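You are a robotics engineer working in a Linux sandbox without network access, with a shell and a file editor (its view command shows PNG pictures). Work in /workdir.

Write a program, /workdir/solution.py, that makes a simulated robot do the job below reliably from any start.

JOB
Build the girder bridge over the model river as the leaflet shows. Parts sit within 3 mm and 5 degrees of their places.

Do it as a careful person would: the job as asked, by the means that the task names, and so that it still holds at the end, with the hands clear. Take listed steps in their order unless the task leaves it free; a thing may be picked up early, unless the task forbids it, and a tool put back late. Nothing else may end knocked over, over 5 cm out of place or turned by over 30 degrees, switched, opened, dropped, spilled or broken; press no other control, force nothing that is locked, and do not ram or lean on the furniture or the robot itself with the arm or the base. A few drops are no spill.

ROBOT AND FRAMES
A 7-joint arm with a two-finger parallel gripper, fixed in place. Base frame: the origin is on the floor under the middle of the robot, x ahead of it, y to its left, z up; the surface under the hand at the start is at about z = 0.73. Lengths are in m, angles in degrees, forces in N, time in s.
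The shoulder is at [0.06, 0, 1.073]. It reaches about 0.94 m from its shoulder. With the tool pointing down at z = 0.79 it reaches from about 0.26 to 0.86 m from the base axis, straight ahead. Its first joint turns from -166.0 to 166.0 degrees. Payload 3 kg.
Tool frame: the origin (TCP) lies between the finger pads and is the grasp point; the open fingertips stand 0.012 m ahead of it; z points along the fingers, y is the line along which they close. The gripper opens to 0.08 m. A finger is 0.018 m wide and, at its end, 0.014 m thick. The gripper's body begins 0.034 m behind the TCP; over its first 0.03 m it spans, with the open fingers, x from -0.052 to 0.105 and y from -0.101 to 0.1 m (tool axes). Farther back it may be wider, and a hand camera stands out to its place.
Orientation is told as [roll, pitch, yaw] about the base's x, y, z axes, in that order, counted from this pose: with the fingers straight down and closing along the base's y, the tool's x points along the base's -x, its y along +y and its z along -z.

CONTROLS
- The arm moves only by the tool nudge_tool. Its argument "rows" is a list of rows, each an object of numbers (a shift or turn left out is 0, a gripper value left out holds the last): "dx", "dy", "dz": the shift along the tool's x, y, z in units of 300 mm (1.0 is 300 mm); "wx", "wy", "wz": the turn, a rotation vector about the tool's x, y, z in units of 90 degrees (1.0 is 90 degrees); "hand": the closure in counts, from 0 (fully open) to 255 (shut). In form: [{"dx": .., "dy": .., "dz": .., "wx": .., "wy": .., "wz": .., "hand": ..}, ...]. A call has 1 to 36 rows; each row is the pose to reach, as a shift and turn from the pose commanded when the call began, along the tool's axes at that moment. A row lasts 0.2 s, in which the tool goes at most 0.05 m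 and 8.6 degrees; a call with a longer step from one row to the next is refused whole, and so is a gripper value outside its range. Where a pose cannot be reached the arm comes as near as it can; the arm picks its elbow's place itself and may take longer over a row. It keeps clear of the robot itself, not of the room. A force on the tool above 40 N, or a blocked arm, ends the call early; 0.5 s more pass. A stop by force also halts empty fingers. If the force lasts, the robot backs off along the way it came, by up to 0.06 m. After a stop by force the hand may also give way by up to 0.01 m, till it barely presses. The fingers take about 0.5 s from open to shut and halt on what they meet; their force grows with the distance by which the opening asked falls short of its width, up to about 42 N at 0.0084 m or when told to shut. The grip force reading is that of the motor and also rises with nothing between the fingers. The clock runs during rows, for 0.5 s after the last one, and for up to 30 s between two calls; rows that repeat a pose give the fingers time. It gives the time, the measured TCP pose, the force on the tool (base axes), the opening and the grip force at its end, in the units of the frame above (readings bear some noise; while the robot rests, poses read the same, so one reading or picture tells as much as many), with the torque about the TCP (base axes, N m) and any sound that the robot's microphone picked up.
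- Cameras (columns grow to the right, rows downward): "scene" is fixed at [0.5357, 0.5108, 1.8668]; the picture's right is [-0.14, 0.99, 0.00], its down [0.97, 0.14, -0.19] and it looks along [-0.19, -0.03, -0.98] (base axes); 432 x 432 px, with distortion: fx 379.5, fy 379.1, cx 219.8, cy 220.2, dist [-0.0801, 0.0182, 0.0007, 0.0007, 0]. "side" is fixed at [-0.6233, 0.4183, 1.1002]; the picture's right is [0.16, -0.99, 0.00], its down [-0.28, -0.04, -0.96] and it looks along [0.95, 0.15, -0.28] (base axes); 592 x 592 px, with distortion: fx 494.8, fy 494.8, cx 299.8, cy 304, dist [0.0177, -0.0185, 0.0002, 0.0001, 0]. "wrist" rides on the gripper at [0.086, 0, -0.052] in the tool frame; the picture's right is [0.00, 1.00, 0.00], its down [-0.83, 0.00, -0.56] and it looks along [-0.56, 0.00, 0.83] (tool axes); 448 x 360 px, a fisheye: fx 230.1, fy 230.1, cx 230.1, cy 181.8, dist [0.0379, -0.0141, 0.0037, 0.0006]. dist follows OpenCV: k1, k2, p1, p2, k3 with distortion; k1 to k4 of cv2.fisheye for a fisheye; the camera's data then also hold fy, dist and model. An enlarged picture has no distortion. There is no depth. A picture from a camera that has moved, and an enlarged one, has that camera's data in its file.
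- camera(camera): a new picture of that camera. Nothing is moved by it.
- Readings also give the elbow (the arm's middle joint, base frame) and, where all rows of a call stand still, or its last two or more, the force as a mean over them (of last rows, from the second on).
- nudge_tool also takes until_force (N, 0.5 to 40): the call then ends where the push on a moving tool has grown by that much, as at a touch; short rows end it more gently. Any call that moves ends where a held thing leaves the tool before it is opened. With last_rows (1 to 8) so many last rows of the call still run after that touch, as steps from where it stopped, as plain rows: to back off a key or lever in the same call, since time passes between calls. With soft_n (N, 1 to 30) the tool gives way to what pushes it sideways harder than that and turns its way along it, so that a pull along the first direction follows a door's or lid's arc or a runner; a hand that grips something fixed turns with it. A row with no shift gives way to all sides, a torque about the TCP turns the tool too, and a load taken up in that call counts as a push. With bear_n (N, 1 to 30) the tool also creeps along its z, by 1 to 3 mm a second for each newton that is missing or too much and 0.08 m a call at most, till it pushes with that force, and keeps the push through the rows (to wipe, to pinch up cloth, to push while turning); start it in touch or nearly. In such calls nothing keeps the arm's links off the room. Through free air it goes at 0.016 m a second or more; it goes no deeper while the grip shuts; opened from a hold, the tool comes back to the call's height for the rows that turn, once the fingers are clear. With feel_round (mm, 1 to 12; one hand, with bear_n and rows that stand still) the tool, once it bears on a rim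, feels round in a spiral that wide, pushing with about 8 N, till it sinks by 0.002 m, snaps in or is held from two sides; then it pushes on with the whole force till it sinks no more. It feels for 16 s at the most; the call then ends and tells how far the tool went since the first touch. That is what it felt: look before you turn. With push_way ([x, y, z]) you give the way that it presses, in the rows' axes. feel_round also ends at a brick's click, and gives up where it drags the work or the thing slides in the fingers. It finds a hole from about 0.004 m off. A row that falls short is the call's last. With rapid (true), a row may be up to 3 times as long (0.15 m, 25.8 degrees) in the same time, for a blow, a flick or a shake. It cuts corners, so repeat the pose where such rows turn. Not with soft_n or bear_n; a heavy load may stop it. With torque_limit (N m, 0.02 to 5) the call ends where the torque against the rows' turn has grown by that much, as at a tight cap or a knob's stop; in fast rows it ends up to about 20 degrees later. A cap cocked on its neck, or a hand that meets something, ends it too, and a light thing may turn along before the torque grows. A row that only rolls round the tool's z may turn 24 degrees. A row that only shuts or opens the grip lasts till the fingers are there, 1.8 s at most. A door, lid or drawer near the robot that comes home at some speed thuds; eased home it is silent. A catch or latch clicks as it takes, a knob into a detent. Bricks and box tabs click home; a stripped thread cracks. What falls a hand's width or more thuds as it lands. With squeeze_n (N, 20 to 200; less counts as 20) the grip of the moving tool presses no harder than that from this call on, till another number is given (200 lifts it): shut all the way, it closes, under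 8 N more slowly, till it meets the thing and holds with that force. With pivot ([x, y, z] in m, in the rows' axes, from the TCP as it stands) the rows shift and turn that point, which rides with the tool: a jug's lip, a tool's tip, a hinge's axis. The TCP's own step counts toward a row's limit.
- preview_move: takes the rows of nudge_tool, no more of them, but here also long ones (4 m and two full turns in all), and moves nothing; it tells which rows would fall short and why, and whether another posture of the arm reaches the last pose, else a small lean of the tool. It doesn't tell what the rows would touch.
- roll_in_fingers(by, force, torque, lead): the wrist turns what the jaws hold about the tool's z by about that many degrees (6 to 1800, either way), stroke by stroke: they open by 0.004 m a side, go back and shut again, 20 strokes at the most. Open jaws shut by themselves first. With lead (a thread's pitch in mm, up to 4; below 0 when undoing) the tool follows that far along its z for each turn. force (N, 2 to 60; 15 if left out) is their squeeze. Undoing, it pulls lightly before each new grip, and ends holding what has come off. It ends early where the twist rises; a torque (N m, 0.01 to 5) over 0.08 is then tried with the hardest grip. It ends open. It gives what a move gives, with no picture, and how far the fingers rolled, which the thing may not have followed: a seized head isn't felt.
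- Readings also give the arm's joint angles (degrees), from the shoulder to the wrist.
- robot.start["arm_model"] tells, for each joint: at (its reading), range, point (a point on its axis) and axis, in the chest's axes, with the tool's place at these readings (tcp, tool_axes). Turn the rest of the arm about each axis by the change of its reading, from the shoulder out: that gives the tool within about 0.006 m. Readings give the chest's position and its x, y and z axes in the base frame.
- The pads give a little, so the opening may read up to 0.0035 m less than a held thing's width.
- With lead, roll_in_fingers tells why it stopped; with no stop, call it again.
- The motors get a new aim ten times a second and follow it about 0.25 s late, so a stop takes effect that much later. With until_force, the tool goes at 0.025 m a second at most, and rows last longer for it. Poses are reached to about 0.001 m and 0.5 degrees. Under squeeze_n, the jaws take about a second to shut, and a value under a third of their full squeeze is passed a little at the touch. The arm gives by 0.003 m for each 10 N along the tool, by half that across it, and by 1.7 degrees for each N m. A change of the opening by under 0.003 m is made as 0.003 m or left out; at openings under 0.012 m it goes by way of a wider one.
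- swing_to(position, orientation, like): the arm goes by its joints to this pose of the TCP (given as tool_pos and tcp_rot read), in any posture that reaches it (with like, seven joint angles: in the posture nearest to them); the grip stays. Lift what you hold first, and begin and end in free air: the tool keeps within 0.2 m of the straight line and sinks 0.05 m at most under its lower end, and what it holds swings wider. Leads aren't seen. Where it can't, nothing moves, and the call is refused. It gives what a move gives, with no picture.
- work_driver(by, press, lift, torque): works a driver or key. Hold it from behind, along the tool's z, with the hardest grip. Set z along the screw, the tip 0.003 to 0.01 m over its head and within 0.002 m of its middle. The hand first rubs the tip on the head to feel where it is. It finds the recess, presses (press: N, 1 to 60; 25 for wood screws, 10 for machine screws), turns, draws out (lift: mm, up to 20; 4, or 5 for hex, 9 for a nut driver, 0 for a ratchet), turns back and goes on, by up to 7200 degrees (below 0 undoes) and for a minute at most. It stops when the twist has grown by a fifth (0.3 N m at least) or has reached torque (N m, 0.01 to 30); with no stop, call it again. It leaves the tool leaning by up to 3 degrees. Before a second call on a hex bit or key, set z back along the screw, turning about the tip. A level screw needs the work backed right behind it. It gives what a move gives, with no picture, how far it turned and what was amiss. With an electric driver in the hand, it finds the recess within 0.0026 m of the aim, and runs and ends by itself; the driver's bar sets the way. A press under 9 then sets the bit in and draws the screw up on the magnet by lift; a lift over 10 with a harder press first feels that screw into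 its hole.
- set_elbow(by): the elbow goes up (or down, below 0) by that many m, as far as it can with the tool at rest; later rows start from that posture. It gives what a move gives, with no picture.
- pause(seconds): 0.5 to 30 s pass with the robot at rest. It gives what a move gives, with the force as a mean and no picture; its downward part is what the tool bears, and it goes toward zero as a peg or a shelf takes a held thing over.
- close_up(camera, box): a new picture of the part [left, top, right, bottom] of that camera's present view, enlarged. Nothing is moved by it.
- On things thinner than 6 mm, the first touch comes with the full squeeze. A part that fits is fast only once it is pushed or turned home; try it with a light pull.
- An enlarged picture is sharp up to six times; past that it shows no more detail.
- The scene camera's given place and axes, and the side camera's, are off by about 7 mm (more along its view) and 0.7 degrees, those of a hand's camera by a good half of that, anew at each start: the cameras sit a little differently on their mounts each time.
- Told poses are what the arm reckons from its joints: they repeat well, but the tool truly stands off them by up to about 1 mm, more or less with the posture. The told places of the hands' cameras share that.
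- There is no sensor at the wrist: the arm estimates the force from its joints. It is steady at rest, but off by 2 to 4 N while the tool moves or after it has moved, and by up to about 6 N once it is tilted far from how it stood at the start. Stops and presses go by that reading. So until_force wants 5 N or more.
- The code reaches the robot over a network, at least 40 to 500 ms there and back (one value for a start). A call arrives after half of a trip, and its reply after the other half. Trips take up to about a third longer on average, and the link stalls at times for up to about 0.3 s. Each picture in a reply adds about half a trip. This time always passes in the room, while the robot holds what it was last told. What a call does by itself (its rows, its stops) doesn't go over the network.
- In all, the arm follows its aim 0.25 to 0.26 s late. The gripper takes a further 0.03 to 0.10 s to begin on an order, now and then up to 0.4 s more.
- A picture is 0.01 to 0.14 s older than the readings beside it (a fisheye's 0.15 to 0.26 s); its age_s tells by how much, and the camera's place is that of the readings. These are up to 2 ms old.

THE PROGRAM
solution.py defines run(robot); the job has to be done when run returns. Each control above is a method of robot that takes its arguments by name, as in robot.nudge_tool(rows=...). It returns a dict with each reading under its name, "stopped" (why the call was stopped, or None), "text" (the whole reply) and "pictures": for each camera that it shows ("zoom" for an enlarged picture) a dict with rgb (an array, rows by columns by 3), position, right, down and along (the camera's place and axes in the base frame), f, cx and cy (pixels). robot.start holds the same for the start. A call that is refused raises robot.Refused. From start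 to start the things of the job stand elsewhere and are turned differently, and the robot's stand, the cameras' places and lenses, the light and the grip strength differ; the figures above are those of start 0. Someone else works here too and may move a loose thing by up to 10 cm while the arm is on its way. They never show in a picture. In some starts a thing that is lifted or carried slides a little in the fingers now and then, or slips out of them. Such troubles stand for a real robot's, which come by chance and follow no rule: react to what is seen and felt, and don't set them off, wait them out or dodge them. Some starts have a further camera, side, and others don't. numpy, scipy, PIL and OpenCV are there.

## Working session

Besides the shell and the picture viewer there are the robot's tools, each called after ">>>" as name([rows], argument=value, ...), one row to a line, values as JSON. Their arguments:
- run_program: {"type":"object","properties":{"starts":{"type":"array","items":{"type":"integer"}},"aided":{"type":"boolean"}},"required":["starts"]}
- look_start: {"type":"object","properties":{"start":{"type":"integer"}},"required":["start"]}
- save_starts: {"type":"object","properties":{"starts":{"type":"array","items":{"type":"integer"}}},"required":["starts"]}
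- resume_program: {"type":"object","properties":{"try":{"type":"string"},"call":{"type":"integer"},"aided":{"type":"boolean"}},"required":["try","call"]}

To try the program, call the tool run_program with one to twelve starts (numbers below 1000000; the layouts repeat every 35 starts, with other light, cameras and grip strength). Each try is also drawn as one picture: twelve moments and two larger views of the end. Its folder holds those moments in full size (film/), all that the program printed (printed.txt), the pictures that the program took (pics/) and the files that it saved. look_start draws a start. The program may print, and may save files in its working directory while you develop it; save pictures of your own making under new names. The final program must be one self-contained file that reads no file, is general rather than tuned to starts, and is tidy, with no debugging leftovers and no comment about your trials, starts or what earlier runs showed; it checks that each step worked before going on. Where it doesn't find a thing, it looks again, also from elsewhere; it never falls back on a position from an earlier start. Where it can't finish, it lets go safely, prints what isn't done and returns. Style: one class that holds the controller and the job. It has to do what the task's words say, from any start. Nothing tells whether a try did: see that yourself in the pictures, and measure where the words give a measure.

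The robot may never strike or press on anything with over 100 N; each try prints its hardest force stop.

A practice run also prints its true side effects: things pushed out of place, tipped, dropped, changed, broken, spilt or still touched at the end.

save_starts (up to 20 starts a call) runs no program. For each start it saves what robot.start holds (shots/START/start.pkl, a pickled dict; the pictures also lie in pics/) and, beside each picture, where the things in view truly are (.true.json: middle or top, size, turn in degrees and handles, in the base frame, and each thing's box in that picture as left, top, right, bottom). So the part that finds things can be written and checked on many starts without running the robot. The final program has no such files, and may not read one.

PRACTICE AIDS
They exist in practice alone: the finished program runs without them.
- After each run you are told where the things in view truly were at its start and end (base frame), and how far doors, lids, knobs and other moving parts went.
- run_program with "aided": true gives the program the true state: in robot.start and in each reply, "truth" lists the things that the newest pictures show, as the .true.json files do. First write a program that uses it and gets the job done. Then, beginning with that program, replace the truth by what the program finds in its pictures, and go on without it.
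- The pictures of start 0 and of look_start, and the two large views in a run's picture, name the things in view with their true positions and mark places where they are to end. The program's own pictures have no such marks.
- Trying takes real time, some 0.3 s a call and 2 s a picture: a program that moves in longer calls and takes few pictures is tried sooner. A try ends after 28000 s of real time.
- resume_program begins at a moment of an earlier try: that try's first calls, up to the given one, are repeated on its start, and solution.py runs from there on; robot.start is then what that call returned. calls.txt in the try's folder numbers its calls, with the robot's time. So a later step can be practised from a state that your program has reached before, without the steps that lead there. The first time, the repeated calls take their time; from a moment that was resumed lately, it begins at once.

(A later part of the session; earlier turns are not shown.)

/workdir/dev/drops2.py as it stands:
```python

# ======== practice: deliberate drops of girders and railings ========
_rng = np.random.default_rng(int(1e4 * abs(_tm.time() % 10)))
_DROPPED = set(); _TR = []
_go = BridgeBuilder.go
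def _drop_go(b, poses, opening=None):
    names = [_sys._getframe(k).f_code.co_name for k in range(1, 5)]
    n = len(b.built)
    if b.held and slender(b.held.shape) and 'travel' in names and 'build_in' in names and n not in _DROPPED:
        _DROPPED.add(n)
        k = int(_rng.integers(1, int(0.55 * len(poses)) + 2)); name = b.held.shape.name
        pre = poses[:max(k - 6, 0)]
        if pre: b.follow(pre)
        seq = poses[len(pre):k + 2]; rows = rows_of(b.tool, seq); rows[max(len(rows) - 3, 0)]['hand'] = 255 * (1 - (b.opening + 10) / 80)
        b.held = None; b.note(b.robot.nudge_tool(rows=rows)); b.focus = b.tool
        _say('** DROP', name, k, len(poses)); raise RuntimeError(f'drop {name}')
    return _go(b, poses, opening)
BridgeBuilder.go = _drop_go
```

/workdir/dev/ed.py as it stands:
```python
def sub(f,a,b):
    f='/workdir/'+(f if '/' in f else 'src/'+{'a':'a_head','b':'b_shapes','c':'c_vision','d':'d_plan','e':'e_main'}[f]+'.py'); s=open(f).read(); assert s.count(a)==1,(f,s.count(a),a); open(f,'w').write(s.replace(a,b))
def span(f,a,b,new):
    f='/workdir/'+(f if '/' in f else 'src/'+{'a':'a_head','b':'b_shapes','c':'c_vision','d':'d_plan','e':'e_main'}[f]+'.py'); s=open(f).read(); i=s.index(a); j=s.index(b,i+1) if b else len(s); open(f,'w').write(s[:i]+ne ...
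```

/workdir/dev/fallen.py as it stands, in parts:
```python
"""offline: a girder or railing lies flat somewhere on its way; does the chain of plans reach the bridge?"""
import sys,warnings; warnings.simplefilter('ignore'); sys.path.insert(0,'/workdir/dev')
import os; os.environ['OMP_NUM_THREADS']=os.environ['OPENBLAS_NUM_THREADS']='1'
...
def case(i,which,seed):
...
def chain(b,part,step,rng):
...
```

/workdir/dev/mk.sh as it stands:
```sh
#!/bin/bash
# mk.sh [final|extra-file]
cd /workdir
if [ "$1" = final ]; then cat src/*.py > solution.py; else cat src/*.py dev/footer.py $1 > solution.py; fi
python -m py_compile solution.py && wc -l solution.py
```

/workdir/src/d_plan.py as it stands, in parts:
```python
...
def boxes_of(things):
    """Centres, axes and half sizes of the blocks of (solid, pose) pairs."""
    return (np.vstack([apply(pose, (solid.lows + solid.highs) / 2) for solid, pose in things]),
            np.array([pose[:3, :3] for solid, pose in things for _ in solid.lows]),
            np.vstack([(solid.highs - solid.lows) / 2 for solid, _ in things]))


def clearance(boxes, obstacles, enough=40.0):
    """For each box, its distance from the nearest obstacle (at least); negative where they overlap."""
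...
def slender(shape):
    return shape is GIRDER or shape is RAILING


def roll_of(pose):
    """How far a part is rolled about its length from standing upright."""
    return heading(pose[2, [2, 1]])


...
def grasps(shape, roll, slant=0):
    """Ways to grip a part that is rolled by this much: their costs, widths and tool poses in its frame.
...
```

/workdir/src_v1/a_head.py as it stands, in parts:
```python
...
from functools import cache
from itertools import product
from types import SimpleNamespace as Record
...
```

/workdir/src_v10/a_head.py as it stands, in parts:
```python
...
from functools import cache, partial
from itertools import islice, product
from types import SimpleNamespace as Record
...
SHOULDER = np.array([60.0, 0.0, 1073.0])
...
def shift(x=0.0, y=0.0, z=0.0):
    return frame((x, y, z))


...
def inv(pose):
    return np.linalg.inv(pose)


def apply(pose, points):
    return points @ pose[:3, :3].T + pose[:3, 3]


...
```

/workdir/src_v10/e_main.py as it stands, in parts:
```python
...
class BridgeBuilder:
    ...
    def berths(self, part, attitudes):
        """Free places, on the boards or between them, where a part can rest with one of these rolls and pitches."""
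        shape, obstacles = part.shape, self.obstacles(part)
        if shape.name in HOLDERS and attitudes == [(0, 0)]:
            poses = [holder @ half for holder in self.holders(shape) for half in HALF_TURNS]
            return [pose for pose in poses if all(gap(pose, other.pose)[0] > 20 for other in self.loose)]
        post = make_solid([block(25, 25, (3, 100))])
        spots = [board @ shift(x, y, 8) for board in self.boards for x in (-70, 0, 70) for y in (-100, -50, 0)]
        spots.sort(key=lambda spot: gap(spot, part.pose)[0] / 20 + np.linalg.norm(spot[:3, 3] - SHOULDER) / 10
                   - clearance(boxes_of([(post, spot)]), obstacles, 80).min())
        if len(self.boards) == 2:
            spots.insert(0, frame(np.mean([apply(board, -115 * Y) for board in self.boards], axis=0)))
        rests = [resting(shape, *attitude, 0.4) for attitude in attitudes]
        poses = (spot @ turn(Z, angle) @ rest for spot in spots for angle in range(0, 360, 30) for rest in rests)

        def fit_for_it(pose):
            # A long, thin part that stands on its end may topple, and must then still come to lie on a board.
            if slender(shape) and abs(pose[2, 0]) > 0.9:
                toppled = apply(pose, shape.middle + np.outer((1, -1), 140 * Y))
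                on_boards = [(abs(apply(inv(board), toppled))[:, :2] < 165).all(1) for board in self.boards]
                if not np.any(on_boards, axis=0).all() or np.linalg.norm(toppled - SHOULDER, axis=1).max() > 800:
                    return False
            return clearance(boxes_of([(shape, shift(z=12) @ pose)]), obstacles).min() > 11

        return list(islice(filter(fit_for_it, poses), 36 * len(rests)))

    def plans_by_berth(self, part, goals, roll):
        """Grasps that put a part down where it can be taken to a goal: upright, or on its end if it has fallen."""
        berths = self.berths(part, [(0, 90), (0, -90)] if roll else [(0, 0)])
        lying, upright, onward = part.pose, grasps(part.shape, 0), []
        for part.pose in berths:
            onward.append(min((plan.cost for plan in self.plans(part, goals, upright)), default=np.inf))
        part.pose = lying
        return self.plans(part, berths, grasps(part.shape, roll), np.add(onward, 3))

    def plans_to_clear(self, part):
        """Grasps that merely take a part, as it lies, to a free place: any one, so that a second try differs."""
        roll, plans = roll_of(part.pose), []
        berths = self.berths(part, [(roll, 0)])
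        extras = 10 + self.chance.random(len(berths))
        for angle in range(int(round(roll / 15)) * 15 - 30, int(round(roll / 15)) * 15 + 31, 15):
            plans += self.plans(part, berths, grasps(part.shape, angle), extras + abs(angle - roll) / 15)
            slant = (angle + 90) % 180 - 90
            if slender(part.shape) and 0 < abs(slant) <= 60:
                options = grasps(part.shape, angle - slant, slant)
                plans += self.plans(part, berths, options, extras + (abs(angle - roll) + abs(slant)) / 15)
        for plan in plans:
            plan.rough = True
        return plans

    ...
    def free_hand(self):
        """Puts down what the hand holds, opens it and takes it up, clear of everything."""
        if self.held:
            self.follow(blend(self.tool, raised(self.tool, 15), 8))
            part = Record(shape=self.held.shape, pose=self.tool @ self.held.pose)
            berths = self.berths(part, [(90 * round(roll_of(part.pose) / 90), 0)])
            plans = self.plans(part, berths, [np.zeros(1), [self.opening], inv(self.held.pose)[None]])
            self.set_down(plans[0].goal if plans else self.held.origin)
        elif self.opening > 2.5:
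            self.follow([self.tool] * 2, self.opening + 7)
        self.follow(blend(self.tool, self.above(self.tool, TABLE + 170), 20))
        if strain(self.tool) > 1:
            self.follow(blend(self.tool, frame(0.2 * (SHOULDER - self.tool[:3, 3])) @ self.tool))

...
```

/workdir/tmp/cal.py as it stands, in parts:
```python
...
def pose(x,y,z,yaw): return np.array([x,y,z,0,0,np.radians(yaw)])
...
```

```bash
cd /workdir; python - <<'E'
import sys; sys.path.insert(0,'/workdir/dev')
from ed import sub, span
sub('e', '''        """Free places, on the boards or between them, where a part can rest with one of these rolls and pitches."""''',
 '''        """Free places, on or between the boards, for a part with one of these rolls and pitches; the best first."""''')
sub('e', '''        def fit_for_it(pose):
            # A long, thin part that stands on its end may topple, and must then still come to lie on a board.
            if slender(shape) and abs(pose[2, 0]) > 0.9:
                toppled = apply(pose, shape.middle + np.outer((1, -1), 140 * Y))
                on_boards = [(abs(apply(inv(board), toppled))[:, :2] < 165).all(1) for board in self.boards]
                if not np.any(on_boards, axis=0).all() or np.linalg.norm(toppled - SHOULDER, axis=1).max() > 800:
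                    return False
            return clearance(boxes_of([(shape, shift(z=12) @ pose)]), obstacles).min() > 11

        return list(islice(filter(fit_for_it, poses), 36 * len(rests)))
''', '''        def exposure(pose):
            # A long, thin part that stands on its end may topple, and should then come to lie on a board, within reach.
            if not slender(shape) or abs(pose[2, 0]) < 0.9:
                return 0
            toppled = apply(pose, shape.middle + np.outer((1, -1), 140 * Y))
            off_centre = np.min([abs(apply(inv(board), toppled))[:, :2].max(1) for board in self.boards], axis=0)
            return np.ceil(max(*off_centre - 165, *np.linalg.norm(toppled - SHOULDER, axis=1) - 800, 0) / 30)

        free = [pose for pose in poses if clearance(boxes_of([(shape, shift(z=12) @ pose)]), obstacles).min() > 11]
        return sorted(free, key=exposure)
''')
sub('e', '''        berths = self.berths(part, [(0, 90), (0, -90)] if roll else [(0, 0)])
        lying, upright, onward = part.pose, grasps(part.shape, 0), []
        for part.pose in berths:
            onward.append(min((plan.cost for plan in self.plans(part, goals, upright)), default=np.inf))
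        part.pose = lying
        return self.plans(part, berths, grasps(part.shape, roll), np.add(onward, 3))
''', '''        if roll and slender(part.shape):
            goals = goals + self.berths(part, [(0, 0)])
        berths = self.berths(part, [(0, 90), (0, -90)] if roll else [(0, 0)])
        lying, upright, plans = part.pose, grasps(part.shape, 0), []
        for first in range(0, len(berths), 48):
            some, onward = berths[first:first + 48], []
            for part.pose in some:
                onward.append(min((plan.cost for plan in self.plans(part, goals, upright)), default=100))
            part.pose = lying
            plans += self.plans(part, some, grasps(part.shape, roll), np.add(onward, 3))
            if any(plan.cost < 21 + first / 48 for plan in plans):
                break
        return plans
''')
sub('e', "berths = self.berths(part, [(roll, 0)])\n", "berths = self.berths(part, [(roll, 0)])[:36]\n")
sub('e', "berths = self.berths(part, [(90 * round(roll_of(part.pose) / 90), 0)])\n", "berths = self.berths(part, [(90 * round(roll_of(part.pose) / 90), 0)])[:36]\n")
sub('a', "from itertools import islice, product", "from itertools import product")
E
grep -n islice src/*.py; python dev/unused.py
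cat > tmp/x2.py <<'E'
import sys; sys.path.insert(0,'/workdir/dev')
from fallen import *
L=[(7,4),(7,5),(7,11),(7,12),(9,11),(9,12),(23,5),(23,11),(23,12),(24,5),(24,11),(24,12),(2,11),(2,5),(26,5),(25,5),(1,4),(1,12),(0,11),(4,12)]
for i,which in L[int(sys.argv[1])::2]:
    c=case(i,which,0); t0=time.time(); ok,out=chain(*c); print(i,which,'ok ' if ok else 'BAD',' '.join(out),f'{time.time()-t0:.0f}s',flush=True)
E
(timeout 570 python tmp/x2.py 0 > tmp/f0.txt 2>&1 &) ; timeout 560 python tmp/x2.py 1 > tmp/f1.txt 2>&1; sleep 15; cat tmp/f0.txt tmp/f1.txt | sort -n -k1 -k2
```

```text
unused ['__init__']
unread fields set()
[]
no doc ['__init__', 'fingers_room', 'exposure', 'seated']
1 12 ok  e20(s4) D9 17s
2 5 ok  r12 e20 h12(s4) D1 203s
2 11 ok  e21 h14 D1 37s
4 12 ok  e21(s5) D9(s4) 14s
7 4 ok  e22(s4) D3 14s
7 5 ok  e22(s4) h11 D2 19s
7 11 ok  e19 D6 40s
7 12 ok  e21 D7 21s
9 11 ok  e17 D7 31s
9 12 ok  e16 D6 51s
23 5 ok  r12 e17 h11 D1 135s
23 11 ok  e18 D7 15s
23 12 ok  e19 D8 45s
24 5 ok  e20 h15(s5) D3 20s
24 11 ok  e18 D7 12s
24 12 ok  e24 h17(s5) D1 65s
25 5 ok  e20 h11 D0 38s
26 5 ok  e20 h11(s4) D0 27s
```

```bash
cd /workdir; cat tmp/f0.txt tmp/f1.txt | sort -n -k1 -k2; pgrep -af python; diff -r src_v10 src; cmp solution.py <(cat src/*.py) && echo same
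```

```text
0 11 ok  e16 D5 7s
1 4 ok  r12 e19 D9 142s
1 12 ok  e20(s4) D9 17s
2 5 ok  r12 e20 h12(s4) D1 203s
2 11 ok  e21 h14 D1 37s
4 12 ok  e21(s5) D9(s4) 14s
7 4 ok  e22(s4) D3 14s
7 5 ok  e22(s4) h11 D2 19s
7 11 ok  e19 D6 40s
7 12 ok  e21 D7 21s
9 11 ok  e17 D7 31s
9 12 ok  e16 D6 51s
23 5 ok  r12 e17 h11 D1 135s
23 11 ok  e18 D7 15s
23 12 ok  e19 D8 45s
24 5 ok  e20 h15(s5) D3 20s
24 11 ok  e18 D7 12s
24 12 ok  e24 h17(s5) D1 65s
25 5 ok  e20 h11 D0 38s
26 5 ok  e20 h11(s4) D0 27s
diff -r src_v10/a_head.py src/a_head.py
8c8
< from itertools import islice, product
---
> from itertools import product
diff -r src_v10/d_plan.py src/d_plan.py
171c171,173
<     return [(both.max(), 5.4 if shape is TRACK and roll % 180 == 0 else min(np.ptp(both) - 1.5, 20))]
---
>     # A railing's top bar must not get behind the pads, where it may wedge.
>     deepest = 18.5 if shape is RAILING and roll == 0 else 20
>     return [(both.max(), 5.4 if shape is TRACK and roll % 180 == 0 else min(np.ptp(both) - 1.5, deepest))]
diff -r src_v10/e_main.py src/e_main.py
519c519
<         """Free places, on the boards or between them, where a part can rest with one of these rolls and pitches."""
---
>         """Free places, on or between the boards, for a part with one of these rolls and pitches; the best first."""
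533,540c533,539
<         def fit_for_it(pose):
<             # A long, thin part that stands on its end may topple, and must then still come to lie on a board.
<             if slender(shape) and abs(pose[2, 0]) > 0.9:
<                 toppled = apply(pose, shape.middle + np.outer((1, -1), 140 * Y))
<                 on_boards = [(abs(apply(inv(board), toppled))[:, :2] < 165).all(1) for board in self.boards]
<                 if not np.any(on_boards, axis=0).all() or np.linalg.norm(toppled - SHOULDER, axis=1).max() > 800:
<                     return False
<             return clearance(boxes_of([(shape, shift(z=12) @ pose)]), obstacles).min() > 11
---
>         def exposure(pose):
>             # A long, thin part that stands on its end may topple, and should then come to lie on a board, within reach.
>             if not slender(shape) or abs(pose[2, 0]) < 0.9:
>                 return 0
>             toppled = apply(pose, shape.middle + np.outer((1, -1), 140 * Y))
>             off_centre = np.min([abs(apply(inv(board), toppled))[:, :2].max(1) for board in self.boards], axis=0)
>             return np.ceil(max(*off_centre - 165, *np.linalg.norm(toppled - SHOULDER, axis=1) - 800, 0) / 30)
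542c541,542
<         return list(islice(filter(fit_for_it, poses), 36 * len(rests)))
---
>         free = [pose for pose in poses if clearance(boxes_of([(shape, shift(z=12) @ pose)]), obstacles).min() > 11]
>         return sorted(free, key=exposure)
545a546,547
>         if roll and slender(part.shape):
>             goals = goals + self.berths(part, [(0, 0)])
547,551c549,558
<         lying, upright, onward = part.pose, grasps(part.shape, 0), []
<         for part.pose in berths:
<             onward.append(min((plan.cost for plan in self.plans(part, goals, upright)), default=np.inf))
<         part.pose = lying
<         return self.plans(part, berths, grasps(part.shape, roll), np.add(onward, 3))
---
>         lying, upright, plans = part.pose, grasps(part.shape, 0), []
>         for first in range(0, len(berths), 48):
>             some, onward = berths[first:first + 48], []
>             for part.pose in some:
>                 onward.append(min((plan.cost for plan in self.plans(part, goals, upright)), default=100))
>             part.pose = lying
>             plans += self.plans(part, some, grasps(part.shape, roll), np.add(onward, 3))
>             if any(plan.cost < 21 + first / 48 for plan in plans):
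>                 break
>         return plans
556c563
<         berths = self.berths(part, [(roll, 0)])
---
>         berths = self.berths(part, [(roll, 0)])[:36]
776c783
<             berths = self.berths(part, [(90 * round(roll_of(part.pose) / 90), 0)])
---
>             berths = self.berths(part, [(90 * round(roll_of(part.pose) / 90), 0)])[:36]
solution.py /dev/fd/63 differ: byte 389, line 8
```

```bash
cd /workdir; python - <<'E'
import sys; sys.path.insert(0,'/workdir/dev')
from ed import sub, span
sub('e', '''        if roll and slender(part.shape):
            goals = goals + self.berths(part, [(0, 0)])
        berths = self.berths(part, [(0, 90), (0, -90)] if roll else [(0, 0)])
        lying, upright, plans = part.pose, grasps(part.shape, 0), []
''', '''        lying, options, upright, plans = part.pose, grasps(part.shape, roll), grasps(part.shape, 0), []
        if not self.plans(part, [lying], options):
            return []
        if roll and slender(part.shape):
            goals = goals + self.berths(part, [(0, 0)])
        berths = self.berths(part, [(0, 90), (0, -90)] if roll else [(0, 0)])
''')
sub('e', "plans += self.plans(part, some, grasps(part.shape, roll), np.add(onward, 3))", "plans += self.plans(part, some, options, np.add(onward, 3))")
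E
sed -n '/def plans_by_berth/,/def plans_to_clear/p' src/e_main.py; dev/mk.sh final
(timeout 560 python tmp/x2.py 0 > tmp/f0.txt 2>&1 &) ; timeout 550 python tmp/x2.py 1 > tmp/f1.txt 2>&1; sleep 20; cat tmp/f0.txt tmp/f1.txt | sort -n -k1 -k2
```

```text
    def plans_by_berth(self, part, goals, roll):
        """Grasps that put a part down where it can be taken to a goal: upright, or on its end if it has fallen."""
        lying, options, upright, plans = part.pose, grasps(part.shape, roll), grasps(part.shape, 0), []
        if not self.plans(part, [lying], options):
            return []
        if roll and slender(part.shape):
            goals = goals + self.berths(part, [(0, 0)])
        berths = self.berths(part, [(0, 90), (0, -90)] if roll else [(0, 0)])
        for first in range(0, len(berths), 48):
            some, onward = berths[first:first + 48], []
            for part.pose in some:
                onward.append(min((plan.cost for plan in self.plans(part, goals, upright)), default=100))
            part.pose = lying
            plans += self.plans(part, some, options, np.add(onward, 3))
            if any(plan.cost < 21 + first / 48 for plan in plans):
                break
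        return plans

    def plans_to_clear(self, part):
1651 solution.py
1 12 ok  e20(s4) D9 17s
2 5 ok  r12 e20 h12(s4) D1 189s
2 11 ok  e21 h14 D1 37s
4 12 ok  e21(s5) D9(s4) 15s
7 4 ok  e22(s4) D3 14s
7 5 ok  e22(s4) h11 D2 19s
7 11 ok  e19 D6 39s
7 12 ok  e21 D7 21s
9 11 ok  e17 D7 33s
9 12 ok  e16 D6 54s
23 5 ok  r12 e17 h11 D1 142s
23 11 ok  e18 D7 17s
23 12 ok  e19 D8 43s
24 5 ok  e20 h15(s5) D3 24s
24 11 ok  e18 D7 11s
24 12 ok  e24 h17(s5) D1 70s
25 5 ok  e20 h11 D0 38s
26 5 ok  e20 h11(s4) D0 28s
```

```bash
cd /workdir; pkill -f tmp/x2.py; python - <<'E'
import sys; sys.path.insert(0,'/workdir/dev')
from ed import sub, span
sub('e', '''        lying, options, upright, plans = part.pose, grasps(part.shape, roll), grasps(part.shape, 0), []
        if not self.plans(part, [lying], options):
            return []
        if roll and slender(part.shape):
            goals = goals + self.berths(part, [(0, 0)])
        berths = self.berths(part, [(0, 90), (0, -90)] if roll else [(0, 0)])
        for first in range(0, len(berths), 48):
            some, onward = berths[first:first + 48], []
''', '''        if roll and slender(part.shape):
            goals = goals + self.berths(part, [(0, 0)])
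        berths = self.berths(part, [(0, 90), (0, -90)] if roll else [(0, 0)])
        lying, options, upright, plans = part.pose, grasps(part.shape, roll), grasps(part.shape, 0), []
        for first in range(0, len(berths), 48):
            some, onward = berths[first:first + 48], []
            if not self.plans(part, some, options):
                continue
''')
E
dev/mk.sh final
(timeout 560 python tmp/x2.py 0 > tmp/f0.txt 2>&1 &) ; timeout 550 python tmp/x2.py 1 > tmp/f1.txt 2>&1; sleep 20; cat tmp/f0.txt tmp/f1.txt | sort -n -k1 -k2
```

```text
1651 solution.py
0 11 ok  e16 D5 8s
1 4 ok  r12 e19 D9 27s
1 12 ok  e20(s4) D9 17s
2 5 ok  r12 e20 h12(s4) D1 65s
2 11 ok  e21 h14 D1 37s
4 12 ok  e21(s5) D9(s4) 18s
7 4 ok  e22(s4) D3 15s
7 5 ok  e22(s4) h11 D2 18s
7 11 ok  e19 D6 39s
7 12 ok  e21 D7 21s
9 11 ok  e17 D7 33s
9 12 ok  e16 D6 52s
23 5 ok  r12 e17 h11 D1 19s
23 11 ok  e18 D7 16s
23 12 ok  e19 D8 46s
24 5 ok  e20 h15(s5) D3 22s
24 11 ok  e18 D7 12s
24 12 ok  e24 h17(s5) D1 70s
25 5 ok  e20 h11 D0 37s
26 5 ok  e20 h11(s4) D0 28s
```

```bash
cd /workdir; pkill -f tmp/x2.py; export OMP_NUM_THREADS=1 OPENBLAS_NUM_THREADS=1; (timeout 560 python dev/offline.py $(seq 0 2 34) > tmp/p0.txt 2>&1 &) ; timeout 550 python dev/offline.py $(seq 1 2 34) > tmp/p1.txt 2>&1; sleep 15; cat tmp/p0.txt tmp/p1.txt | sort -n | sed 's/ ca:[0-9.]*//g; s/ cr:[0-2]\.[0-9]\b//g'
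```

```text
  pitch=np.degrees(np.arccos(-b.tool[2,2]))
  pitch=np.degrees(np.arccos(-b.tool[2,2]))
/workdir/dev/offline.py:61: RuntimeWarning: invalid value encountered in arccos
/workdir/dev/offline.py:61: RuntimeWarning: invalid value encountered in arccos
0 pi:0.3 piS:11.0/p40 pi:2.4/p35 gi:0.3 gi:3.9/p10 tr:1.6 ra:1.6 ra:2.0/p10 10s
1 pi:0.3 pi:0.0 gi:0.2 gi:0.4 tr:1.9 ra:1.5 ra:1.6 3s
2 pi:0.2 pi:0.1/p5 gi:0.9/p20 gi:3.9/p10 tr:2.1 ra:1.5 ra:1.5 3s
3 pi:0.3 pi:5.1/p25 gi:1.2/p10 gi:0.3 crS:14.9 crS:8.6/p60/p30 tr:1.9 ra:1.3 ra:1.5 49s
4 pi:0.3 pi:0.3 gi:0.4 gi:0.6/p10 tr:1.8 ra:1.5 ra:1.3 3s
5 pi:0.2 pi:0.1 gi:0.3 gi:0.7/p10 tr:1.6 ra:1.5 ra:1.5 3s
6 pi:0.3 pi:0.1 gi:0.2 gi:0.4 tr:2.3 ra:1.4 ra:1.6 3s
7 pi:0.3 pi:0.2 gi:3.3/p10 gi:2.4/p20 tr:1.6 ra:1.5 ra:1.4 3s
8 pi:0.2 pi:0.2/p10 gi:0.1 gi:0.3 cr:6.3 tr:1.5 ra:1.3 ra:1.5 8s
9 pi:0.3 pi:0.2 gi:1.2/p20 gi:2.6/p10 tr:1.9 ra:1.6 ra:1.4 3s
10 pi:0.0 pi:0.2 gi:0.2 gi:0.1 tr:2.0 ra:1.3 ra:1.3 3s
11 pi:0.3 pi:0.2 gi:0.2 gi:0.1 tr:1.8 ra:1.5 ra:1.3 3s
12 pi:0.3 pi:0.2 gi:0.2 gi:0.2 tr:1.7 ra:1.4 ra:1.5 3s
13 pi:0.2 pi:0.0 gi:0.2 gi:0.3 tr:1.6 ra:1.4 ra:1.5 3s
14 pi:0.4 pi:1.3/p20 gi:0.2 gi:3.4/p10 cr:14.2/p46 tr:2.2/p10 ra:1.5 ra:1.7 43s
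15 pi:0.3 pi:0.1 gi:2.0/p10 gi:0.3 tr:1.9 ra:1.5 ra:1.5 3s
16 pi:0.2 pi:0.3 gi:0.2 gi:0.3 tr:2.0 ra:1.4 ra:1.4 3s
17 pi:0.2 pi:0.4 gi:3.4/p10 gi:0.1 tr:2.0 ra:1.3 ra:1.3 3s
18 pi:0.7/p10 pi:0.3 gi:1.2/p10 gi:0.3 tr:2.0 ra:1.4 ra:1.6 3s
19 pi:0.2 pi:0.1 gi:0.2 gi:0.1 tr:4.9 ra:1.5 ra:1.3 3s
20 pi:0.2 pi:0.7/p10 gi:0.3 gi:2.1/p10 tr:2.1 ra:1.3 ra:1.3 3s
21 pi:0.5 piS:12.4/p50 pi:5.8/p35 gi:0.2 gi:4.0/p10 tr:2.2 ra:1.3 ra:1.9/p10 11s
22 pi:0.3 pi:0.2 gi:1.2/p10 gi:0.4/p10 tr:1.6 ra:1.4 ra:1.6 3s
23 pi:0.3 pi:0.2 gi:1.2/p20 gi:3.7/p10/p10 tr:1.8 ra:1.6 ra:1.5 3s
24 pi:0.2 pi:0.4 gi:3.2/p20 gi:2.2/p10 tr:1.9 ra:1.5 ra:1.4 3s
25 pi:0.2 pi:0.2 gi:0.3 gi:0.8/p10 tr:2.2 ra:1.5 ra:1.5 3s
26 pi:0.1 pi:0.0 gi:0.3 gi:2.2/p10 tr:2.0 ra:1.5 ra:1.5 4s
27 pi:0.2 piS:13.0/p11 piS:7.6/p45 pi:1.9/p35 gi:0.2 gi:2.1/p10 tr:1.6 ra:1.5 ra:1.5 14s
28 pi:0.1 pi:0.0 gi:0.1 gi:0.2 tr:2.0 ra:1.5 ra:1.5 3s
29 pi:0.1 pi:0.1 gi:0.1 gi:0.1 tr:2.6 ra:1.3 ra:1.3 3s
30 pi:0.3 pi:0.1 gi:0.2 gi:0.2/p10 tr:1.6 ra:1.6 ra:1.4 2s
31 pi:0.2 pi:0.1 gi:0.2 gi:1.5/p10 crS:17.7/p46 cr:3.1/p30 tr:1.5 ra:1.3 ra:1.3 38s
32 pi:0.2 pi:0.3 gi:0.2 gi:0.7/p10 tr:2.1 ra:1.5 ra:1.4 3s
33 pi:0.3 pi:0.0 gi:0.1 gi:0.4 tr:1.8 ra:1.5 ra:1.7 3s
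34 pi:0.4 piS:8.6/p55 pi:3.0/p30 gi:2.1/p10 gi:1.5/p20 cr:3.6 tr:2.2 ra:1.3 ra:1.6 7s
```

```bash
cd /workdir; pkill -f dev/offline.py; cp -r src src_v11; dev/mk.sh dev/drops2.py
```

```text
1773 solution.py
```

>>> run_program(starts=[1092,1094,1108,1109], aided=true)

```text
start 1092: the program ran to its end; ended at 827 s after 396 calls; force stops 0; side effects: none; picture: runs/047_start1092/film.png
truly, at the start (base frame, m): river base middle [0.496, 0.46, 0.742], turned -144.0 degrees; stone pier middle [0.27, 0.68, 0.765], turned 113.0 degrees; pier cap middle [0.195, 0.582, 0.746], turned 144.0 degrees; plate girder middle [0.336, 0.761, 0.757], turned -42.0 degrees; cross beam middle [0.158, 0.736, 0.748], turned 149.0 degrees; cross beam middle [0.337, 0.574, 0.748], turned -91.0 degrees; bridge railing middle [0.308, 0.73, 0.758], turned -42.0 degrees; stone pier middle [0.677, 0.023, 0.757], turned 46.0 degrees; pier cap middle [0.745, 0.074, 0.746], turned 19.0 degrees; plate girder middle [0.809, 0.298, 0.757], turned -43.0 degrees; cross beam middle [0.639, 0.164, 0.748], turned -43.0 degrees; cross beam middle [0.568, 0.174, 0.748], turned 158.0 degrees; bridge railing middle [0.781, 0.268, 0.758], turned -43.0 degrees; track deck middle [0.736, 0.22, 0.747], turned -43.0 degrees
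truly, at the end (base frame, m): river base middle [0.496, 0.46, 0.742], turned -144.0 degrees; stone pier middle [0.427, 0.411, 0.773], turned -145.0 degrees; pier cap middle [0.427, 0.411, 0.8], turned -144.0 degrees; plate girder middle [0.514, 0.436, 0.815], turned -144.0 degrees; cross beam middle [0.158, 0.737, 0.748], turned 149.0 degrees; cross beam middle [0.338, 0.574, 0.748], turned -91.0 degrees; bridge railing middle [0.306, 0.728, 0.758], turned -42.0 degrees; stone pier middle [0.565, 0.51, 0.773], turned 36.0 degrees; pier cap middle [0.566, 0.51, 0.8], turned 36.0 degrees; plate girder middle [0.246, 0.555, 0.853], turned -25.0 degrees; cross beam middle [0.639, 0.164, 0.748], turned -43.0 degrees; cross beam middle [0.568, 0.174, 0.748], turned 159.0 degrees; bridge railing middle [0.781, 0.268, 0.758], turned -43.0 degrees; track deck middle [0.737, 0.22, 0.747], turned -43.0 degrees; bridge parts board middle [0.258, 0.676, 0.743], turned -42.0 degrees
Trouble: drop girder.
Trouble: drop girder.
Trouble: the girder is not where it was.
Trouble: the arm fell short of its aim.
Trouble: the arm fell short of its aim.
Trouble: the arm fell short of its aim.
Trouble: the arm fell short of its aim.
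Stopped: 'dev abort: too many troubles on one step'.
Not built in: girder, cross beam, cross beam, cross beam, cross beam, track, railing, railing.

start 1094: the program ran to its end; ended at 1502 s after 764 calls; force stops 1, the hardest at 40 N; side effects: none; picture: runs/047_start1094/film.png
truly, at the start (base frame, m): river base middle [0.482, 0.413, 0.742], turned 57.0 degrees; stone pier middle [0.158, 0.603, 0.765], turned -161.0 degrees; pier cap middle [0.181, 0.76, 0.746], turned -126.0 degrees; plate girder middle [0.346, 0.748, 0.757], turned -42.0 degrees; cross beam middle [0.147, 0.719, 0.748], turned 41.0 degrees; cross beam middle [0.323, 0.603, 0.748], turned 123.0 degrees; bridge railing middle [0.318, 0.717, 0.758], turned -42.0 degrees; stone pier middle [0.708, 0.093, 0.765], turned -84.0 degrees; pier cap middle [0.651, 0.142, 0.746], turned -46.0 degrees; plate girder middle [0.785, 0.311, 0.757], turned -46.0 degrees; cross beam middle [0.607, 0.187, 0.748], turned -46.0 degrees; cross beam middle [0.525, 0.193, 0.748], turned 161.0 degrees; bridge railing middle [0.755, 0.282, 0.758], turned -46.0 degrees; track deck middle [0.708, 0.237, 0.747], turned -46.0 degrees
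truly, at the end (base frame, m): river base middle [0.482, 0.413, 0.742], turned 57.0 degrees; stone pier middle [0.528, 0.485, 0.773], turned -123.0 degrees; pier cap middle [0.529, 0.485, 0.8], turned -123.0 degrees; plate girder middle [0.458, 0.43, 0.815], turned -123.0 degrees; cross beam middle [0.5, 0.441, 0.831], turned 58.0 degrees; cross beam middle [0.535, 0.494, 0.831], turned 57.0 degrees; bridge railing middle [0.52, 0.389, 0.85], turned -123.0 degrees; stone pier middle [0.436, 0.342, 0.773], turned 58.0 degrees; pier cap middle [0.437, 0.342, 0.8], turned 57.0 degrees; plate girder middle [0.508, 0.398, 0.815], turned -123.0 degrees; cross beam middle [0.466, 0.387, 0.831], turned 57.0 degrees; cross beam middle [0.431, 0.333, 0.831], turned -123.0 degrees; bridge railing middle [0.445, 0.437, 0.85], turned -123.0 degrees; track deck middle [0.483, 0.413, 0.838], turned -123.0 degrees; bridge leaflet middle [0.803, 0.572, 0.863], turned -37.0 degrees; bridge deck board middle [0.706, 0.235, 0.743], turned -46.0 degrees
Trouble: drop girder.
Trouble: drop girder.
Trouble: the girder is not where it was.
Trouble: there is no way to grip the girder.
Trouble: there is no way to grip the girder.
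Trouble: the cross beam has slipped from the fingers.
Trouble: drop railing.
Trouble: drop railing.
The bridge is built.

start 1108: the program ran to its end; ended at 1035 s after 462 calls; force stops 0; side effects: none; picture: runs/047_start1108/film.png
truly, at the start (base frame, m): river base middle [0.446, 0.489, 0.742], turned 42.0 degrees; stone pier middle [0.22, 0.488, 0.757], turned -100.0 degrees; pier cap middle [0.06, 0.665, 0.746], turned 107.0 degrees; plate girder middle [0.317, 0.783, 0.757], turned -48.0 degrees; cross beam middle [0.164, 0.769, 0.748], turned -51.0 degrees; cross beam middle [0.29, 0.597, 0.748], turned 138.0 degrees; bridge railing middle [0.286, 0.755, 0.758], turned -48.0 degrees; stone pier middle [0.654, 0.069, 0.764], turned -112.0 degrees; pier cap middle [0.617, 0.183, 0.746], turned -50.0 degrees; plate girder middle [0.762, 0.343, 0.757], turned -50.0 degrees; cross beam middle [0.577, 0.231, 0.748], turned -50.0 degrees; cross beam middle [0.543, 0.271, 0.748], turned -50.0 degrees; bridge railing middle [0.73, 0.316, 0.758], turned -50.0 degrees; track deck middle [0.68, 0.274, 0.747], turned -50.0 degrees; bridge parts board middle [0.231, 0.705, 0.743], turned -48.0 degrees
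truly, at the end (base frame, m): river base middle [0.446, 0.489, 0.742], turned 42.0 degrees; stone pier middle [0.383, 0.432, 0.773], turned -138.0 degrees; pier cap middle [0.509, 0.547, 0.8], turned 42.0 degrees; plate girder middle [0.466, 0.467, 0.815], turned -138.0 degrees; cross beam middle [0.164, 0.769, 0.748], turned -51.0 degrees; cross beam middle [0.29, 0.597, 0.748], turned 138.0 degrees; bridge railing middle [0.286, 0.755, 0.758], turned -48.0 degrees; stone pier middle [0.509, 0.546, 0.773], turned -138.0 degrees; pier cap middle [0.383, 0.432, 0.8], turned 42.0 degrees; plate girder middle [0.771, 0.352, 0.75], turned -49.0 degrees; cross beam middle [0.574, 0.228, 0.748], turned -49.0 degrees; cross beam middle [0.541, 0.268, 0.748], turned -49.0 degrees; bridge railing middle [0.727, 0.314, 0.758], turned -49.0 degrees; track deck middle [0.678, 0.272, 0.747], turned -49.0 degrees; bridge deck board middle [0.671, 0.266, 0.743], turned -49.0 degrees; bridge leaflet middle [0.76, 0.67, 0.863], turned -59.0 degrees
Trouble: the fingers met something beside the cap.
Trouble: drop girder.
Trouble: drop girder.
Trouble: the girder is not where it was.
Trouble: the fingers did not close on the girder.
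Trouble: the girder has slipped from the fingers.
Trouble: the fingers met something beside the girder.
Trouble: the fingers met something beside the girder.
Stopped: 'dev abort: too many troubles on one step'.
Not built in: girder, cross beam, cross beam, cross beam, cross beam, track, railing, railing.

start 1109: the program ran to its end; ended at 972 s after 419 calls; force stops 0; side effects: none; picture: runs/047_start1109/film.png
truly, at the start (base frame, m): river base middle [0.557, 0.38, 0.742], turned 50.0 degrees; stone pier middle [0.142, 0.654, 0.765], turned 152.0 degrees; pier cap middle [0.197, 0.737, 0.746], turned 15.0 degrees; plate girder middle [0.336, 0.749, 0.757], turned -45.0 degrees; cross beam middle [0.191, 0.522, 0.748], turned -88.0 degrees; cross beam middle [0.281, 0.524, 0.748], turned -47.0 degrees; bridge railing middle [0.306, 0.719, 0.758], turned -45.0 degrees; stone pier middle [0.752, 0.07, 0.765], turned -43.0 degrees; pier cap middle [0.685, 0.129, 0.746], turned 143.0 degrees; plate girder middle [0.825, 0.293, 0.757], turned -43.0 degrees; cross beam middle [0.655, 0.159, 0.748], turned -43.0 degrees; cross beam middle [0.617, 0.194, 0.748], turned -43.0 degrees; bridge railing middle [0.797, 0.263, 0.758], turned -43.0 degrees; track deck middle [0.753, 0.215, 0.747], turned -43.0 degrees; bridge deck board middle [0.746, 0.208, 0.743], turned -43.0 degrees
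truly, at the end (base frame, m): river base middle [0.557, 0.38, 0.742], turned 50.0 degrees; stone pier middle [0.613, 0.445, 0.773], turned 50.0 degrees; pier cap middle [0.612, 0.445, 0.8], turned 50.0 degrees; plate girder middle [0.581, 0.361, 0.815], turned -130.0 degrees; cross beam middle [0.191, 0.521, 0.748], turned -90.0 degrees; cross beam middle [0.28, 0.525, 0.748], turned -47.0 degrees; bridge railing middle [0.306, 0.719, 0.758], turned -45.0 degrees; stone pier middle [0.503, 0.316, 0.773], turned 50.0 degrees; pier cap middle [0.503, 0.316, 0.8], turned -130.0 degrees; plate girder middle [0.173, 0.685, 0.741], turned -74.0 degrees; cross beam middle [0.654, 0.16, 0.748], turned -43.0 degrees; cross beam middle [0.617, 0.194, 0.748], turned -43.0 degrees; bridge railing middle [0.797, 0.263, 0.758], turned -43.0 degrees; track deck middle [0.753, 0.215, 0.747], turned -43.0 degrees; bridge parts board middle [0.253, 0.667, 0.743], turned -45.0 degrees
Trouble: the fingers met something beside the cap.
Trouble: drop girder.
Trouble: drop girder.
Trouble: the fingers did not close on the girder.
Trouble: the arm fell short of its aim.
Trouble: the arm fell short of its aim.
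Trouble: the arm fell short of its aim.
Trouble: the arm fell short of its aim.
Stopped: 'dev abort: too many troubles on one step'.
Not built in: girder, cross beam, cross beam, cross beam, cross beam, track, railing, railing.
```

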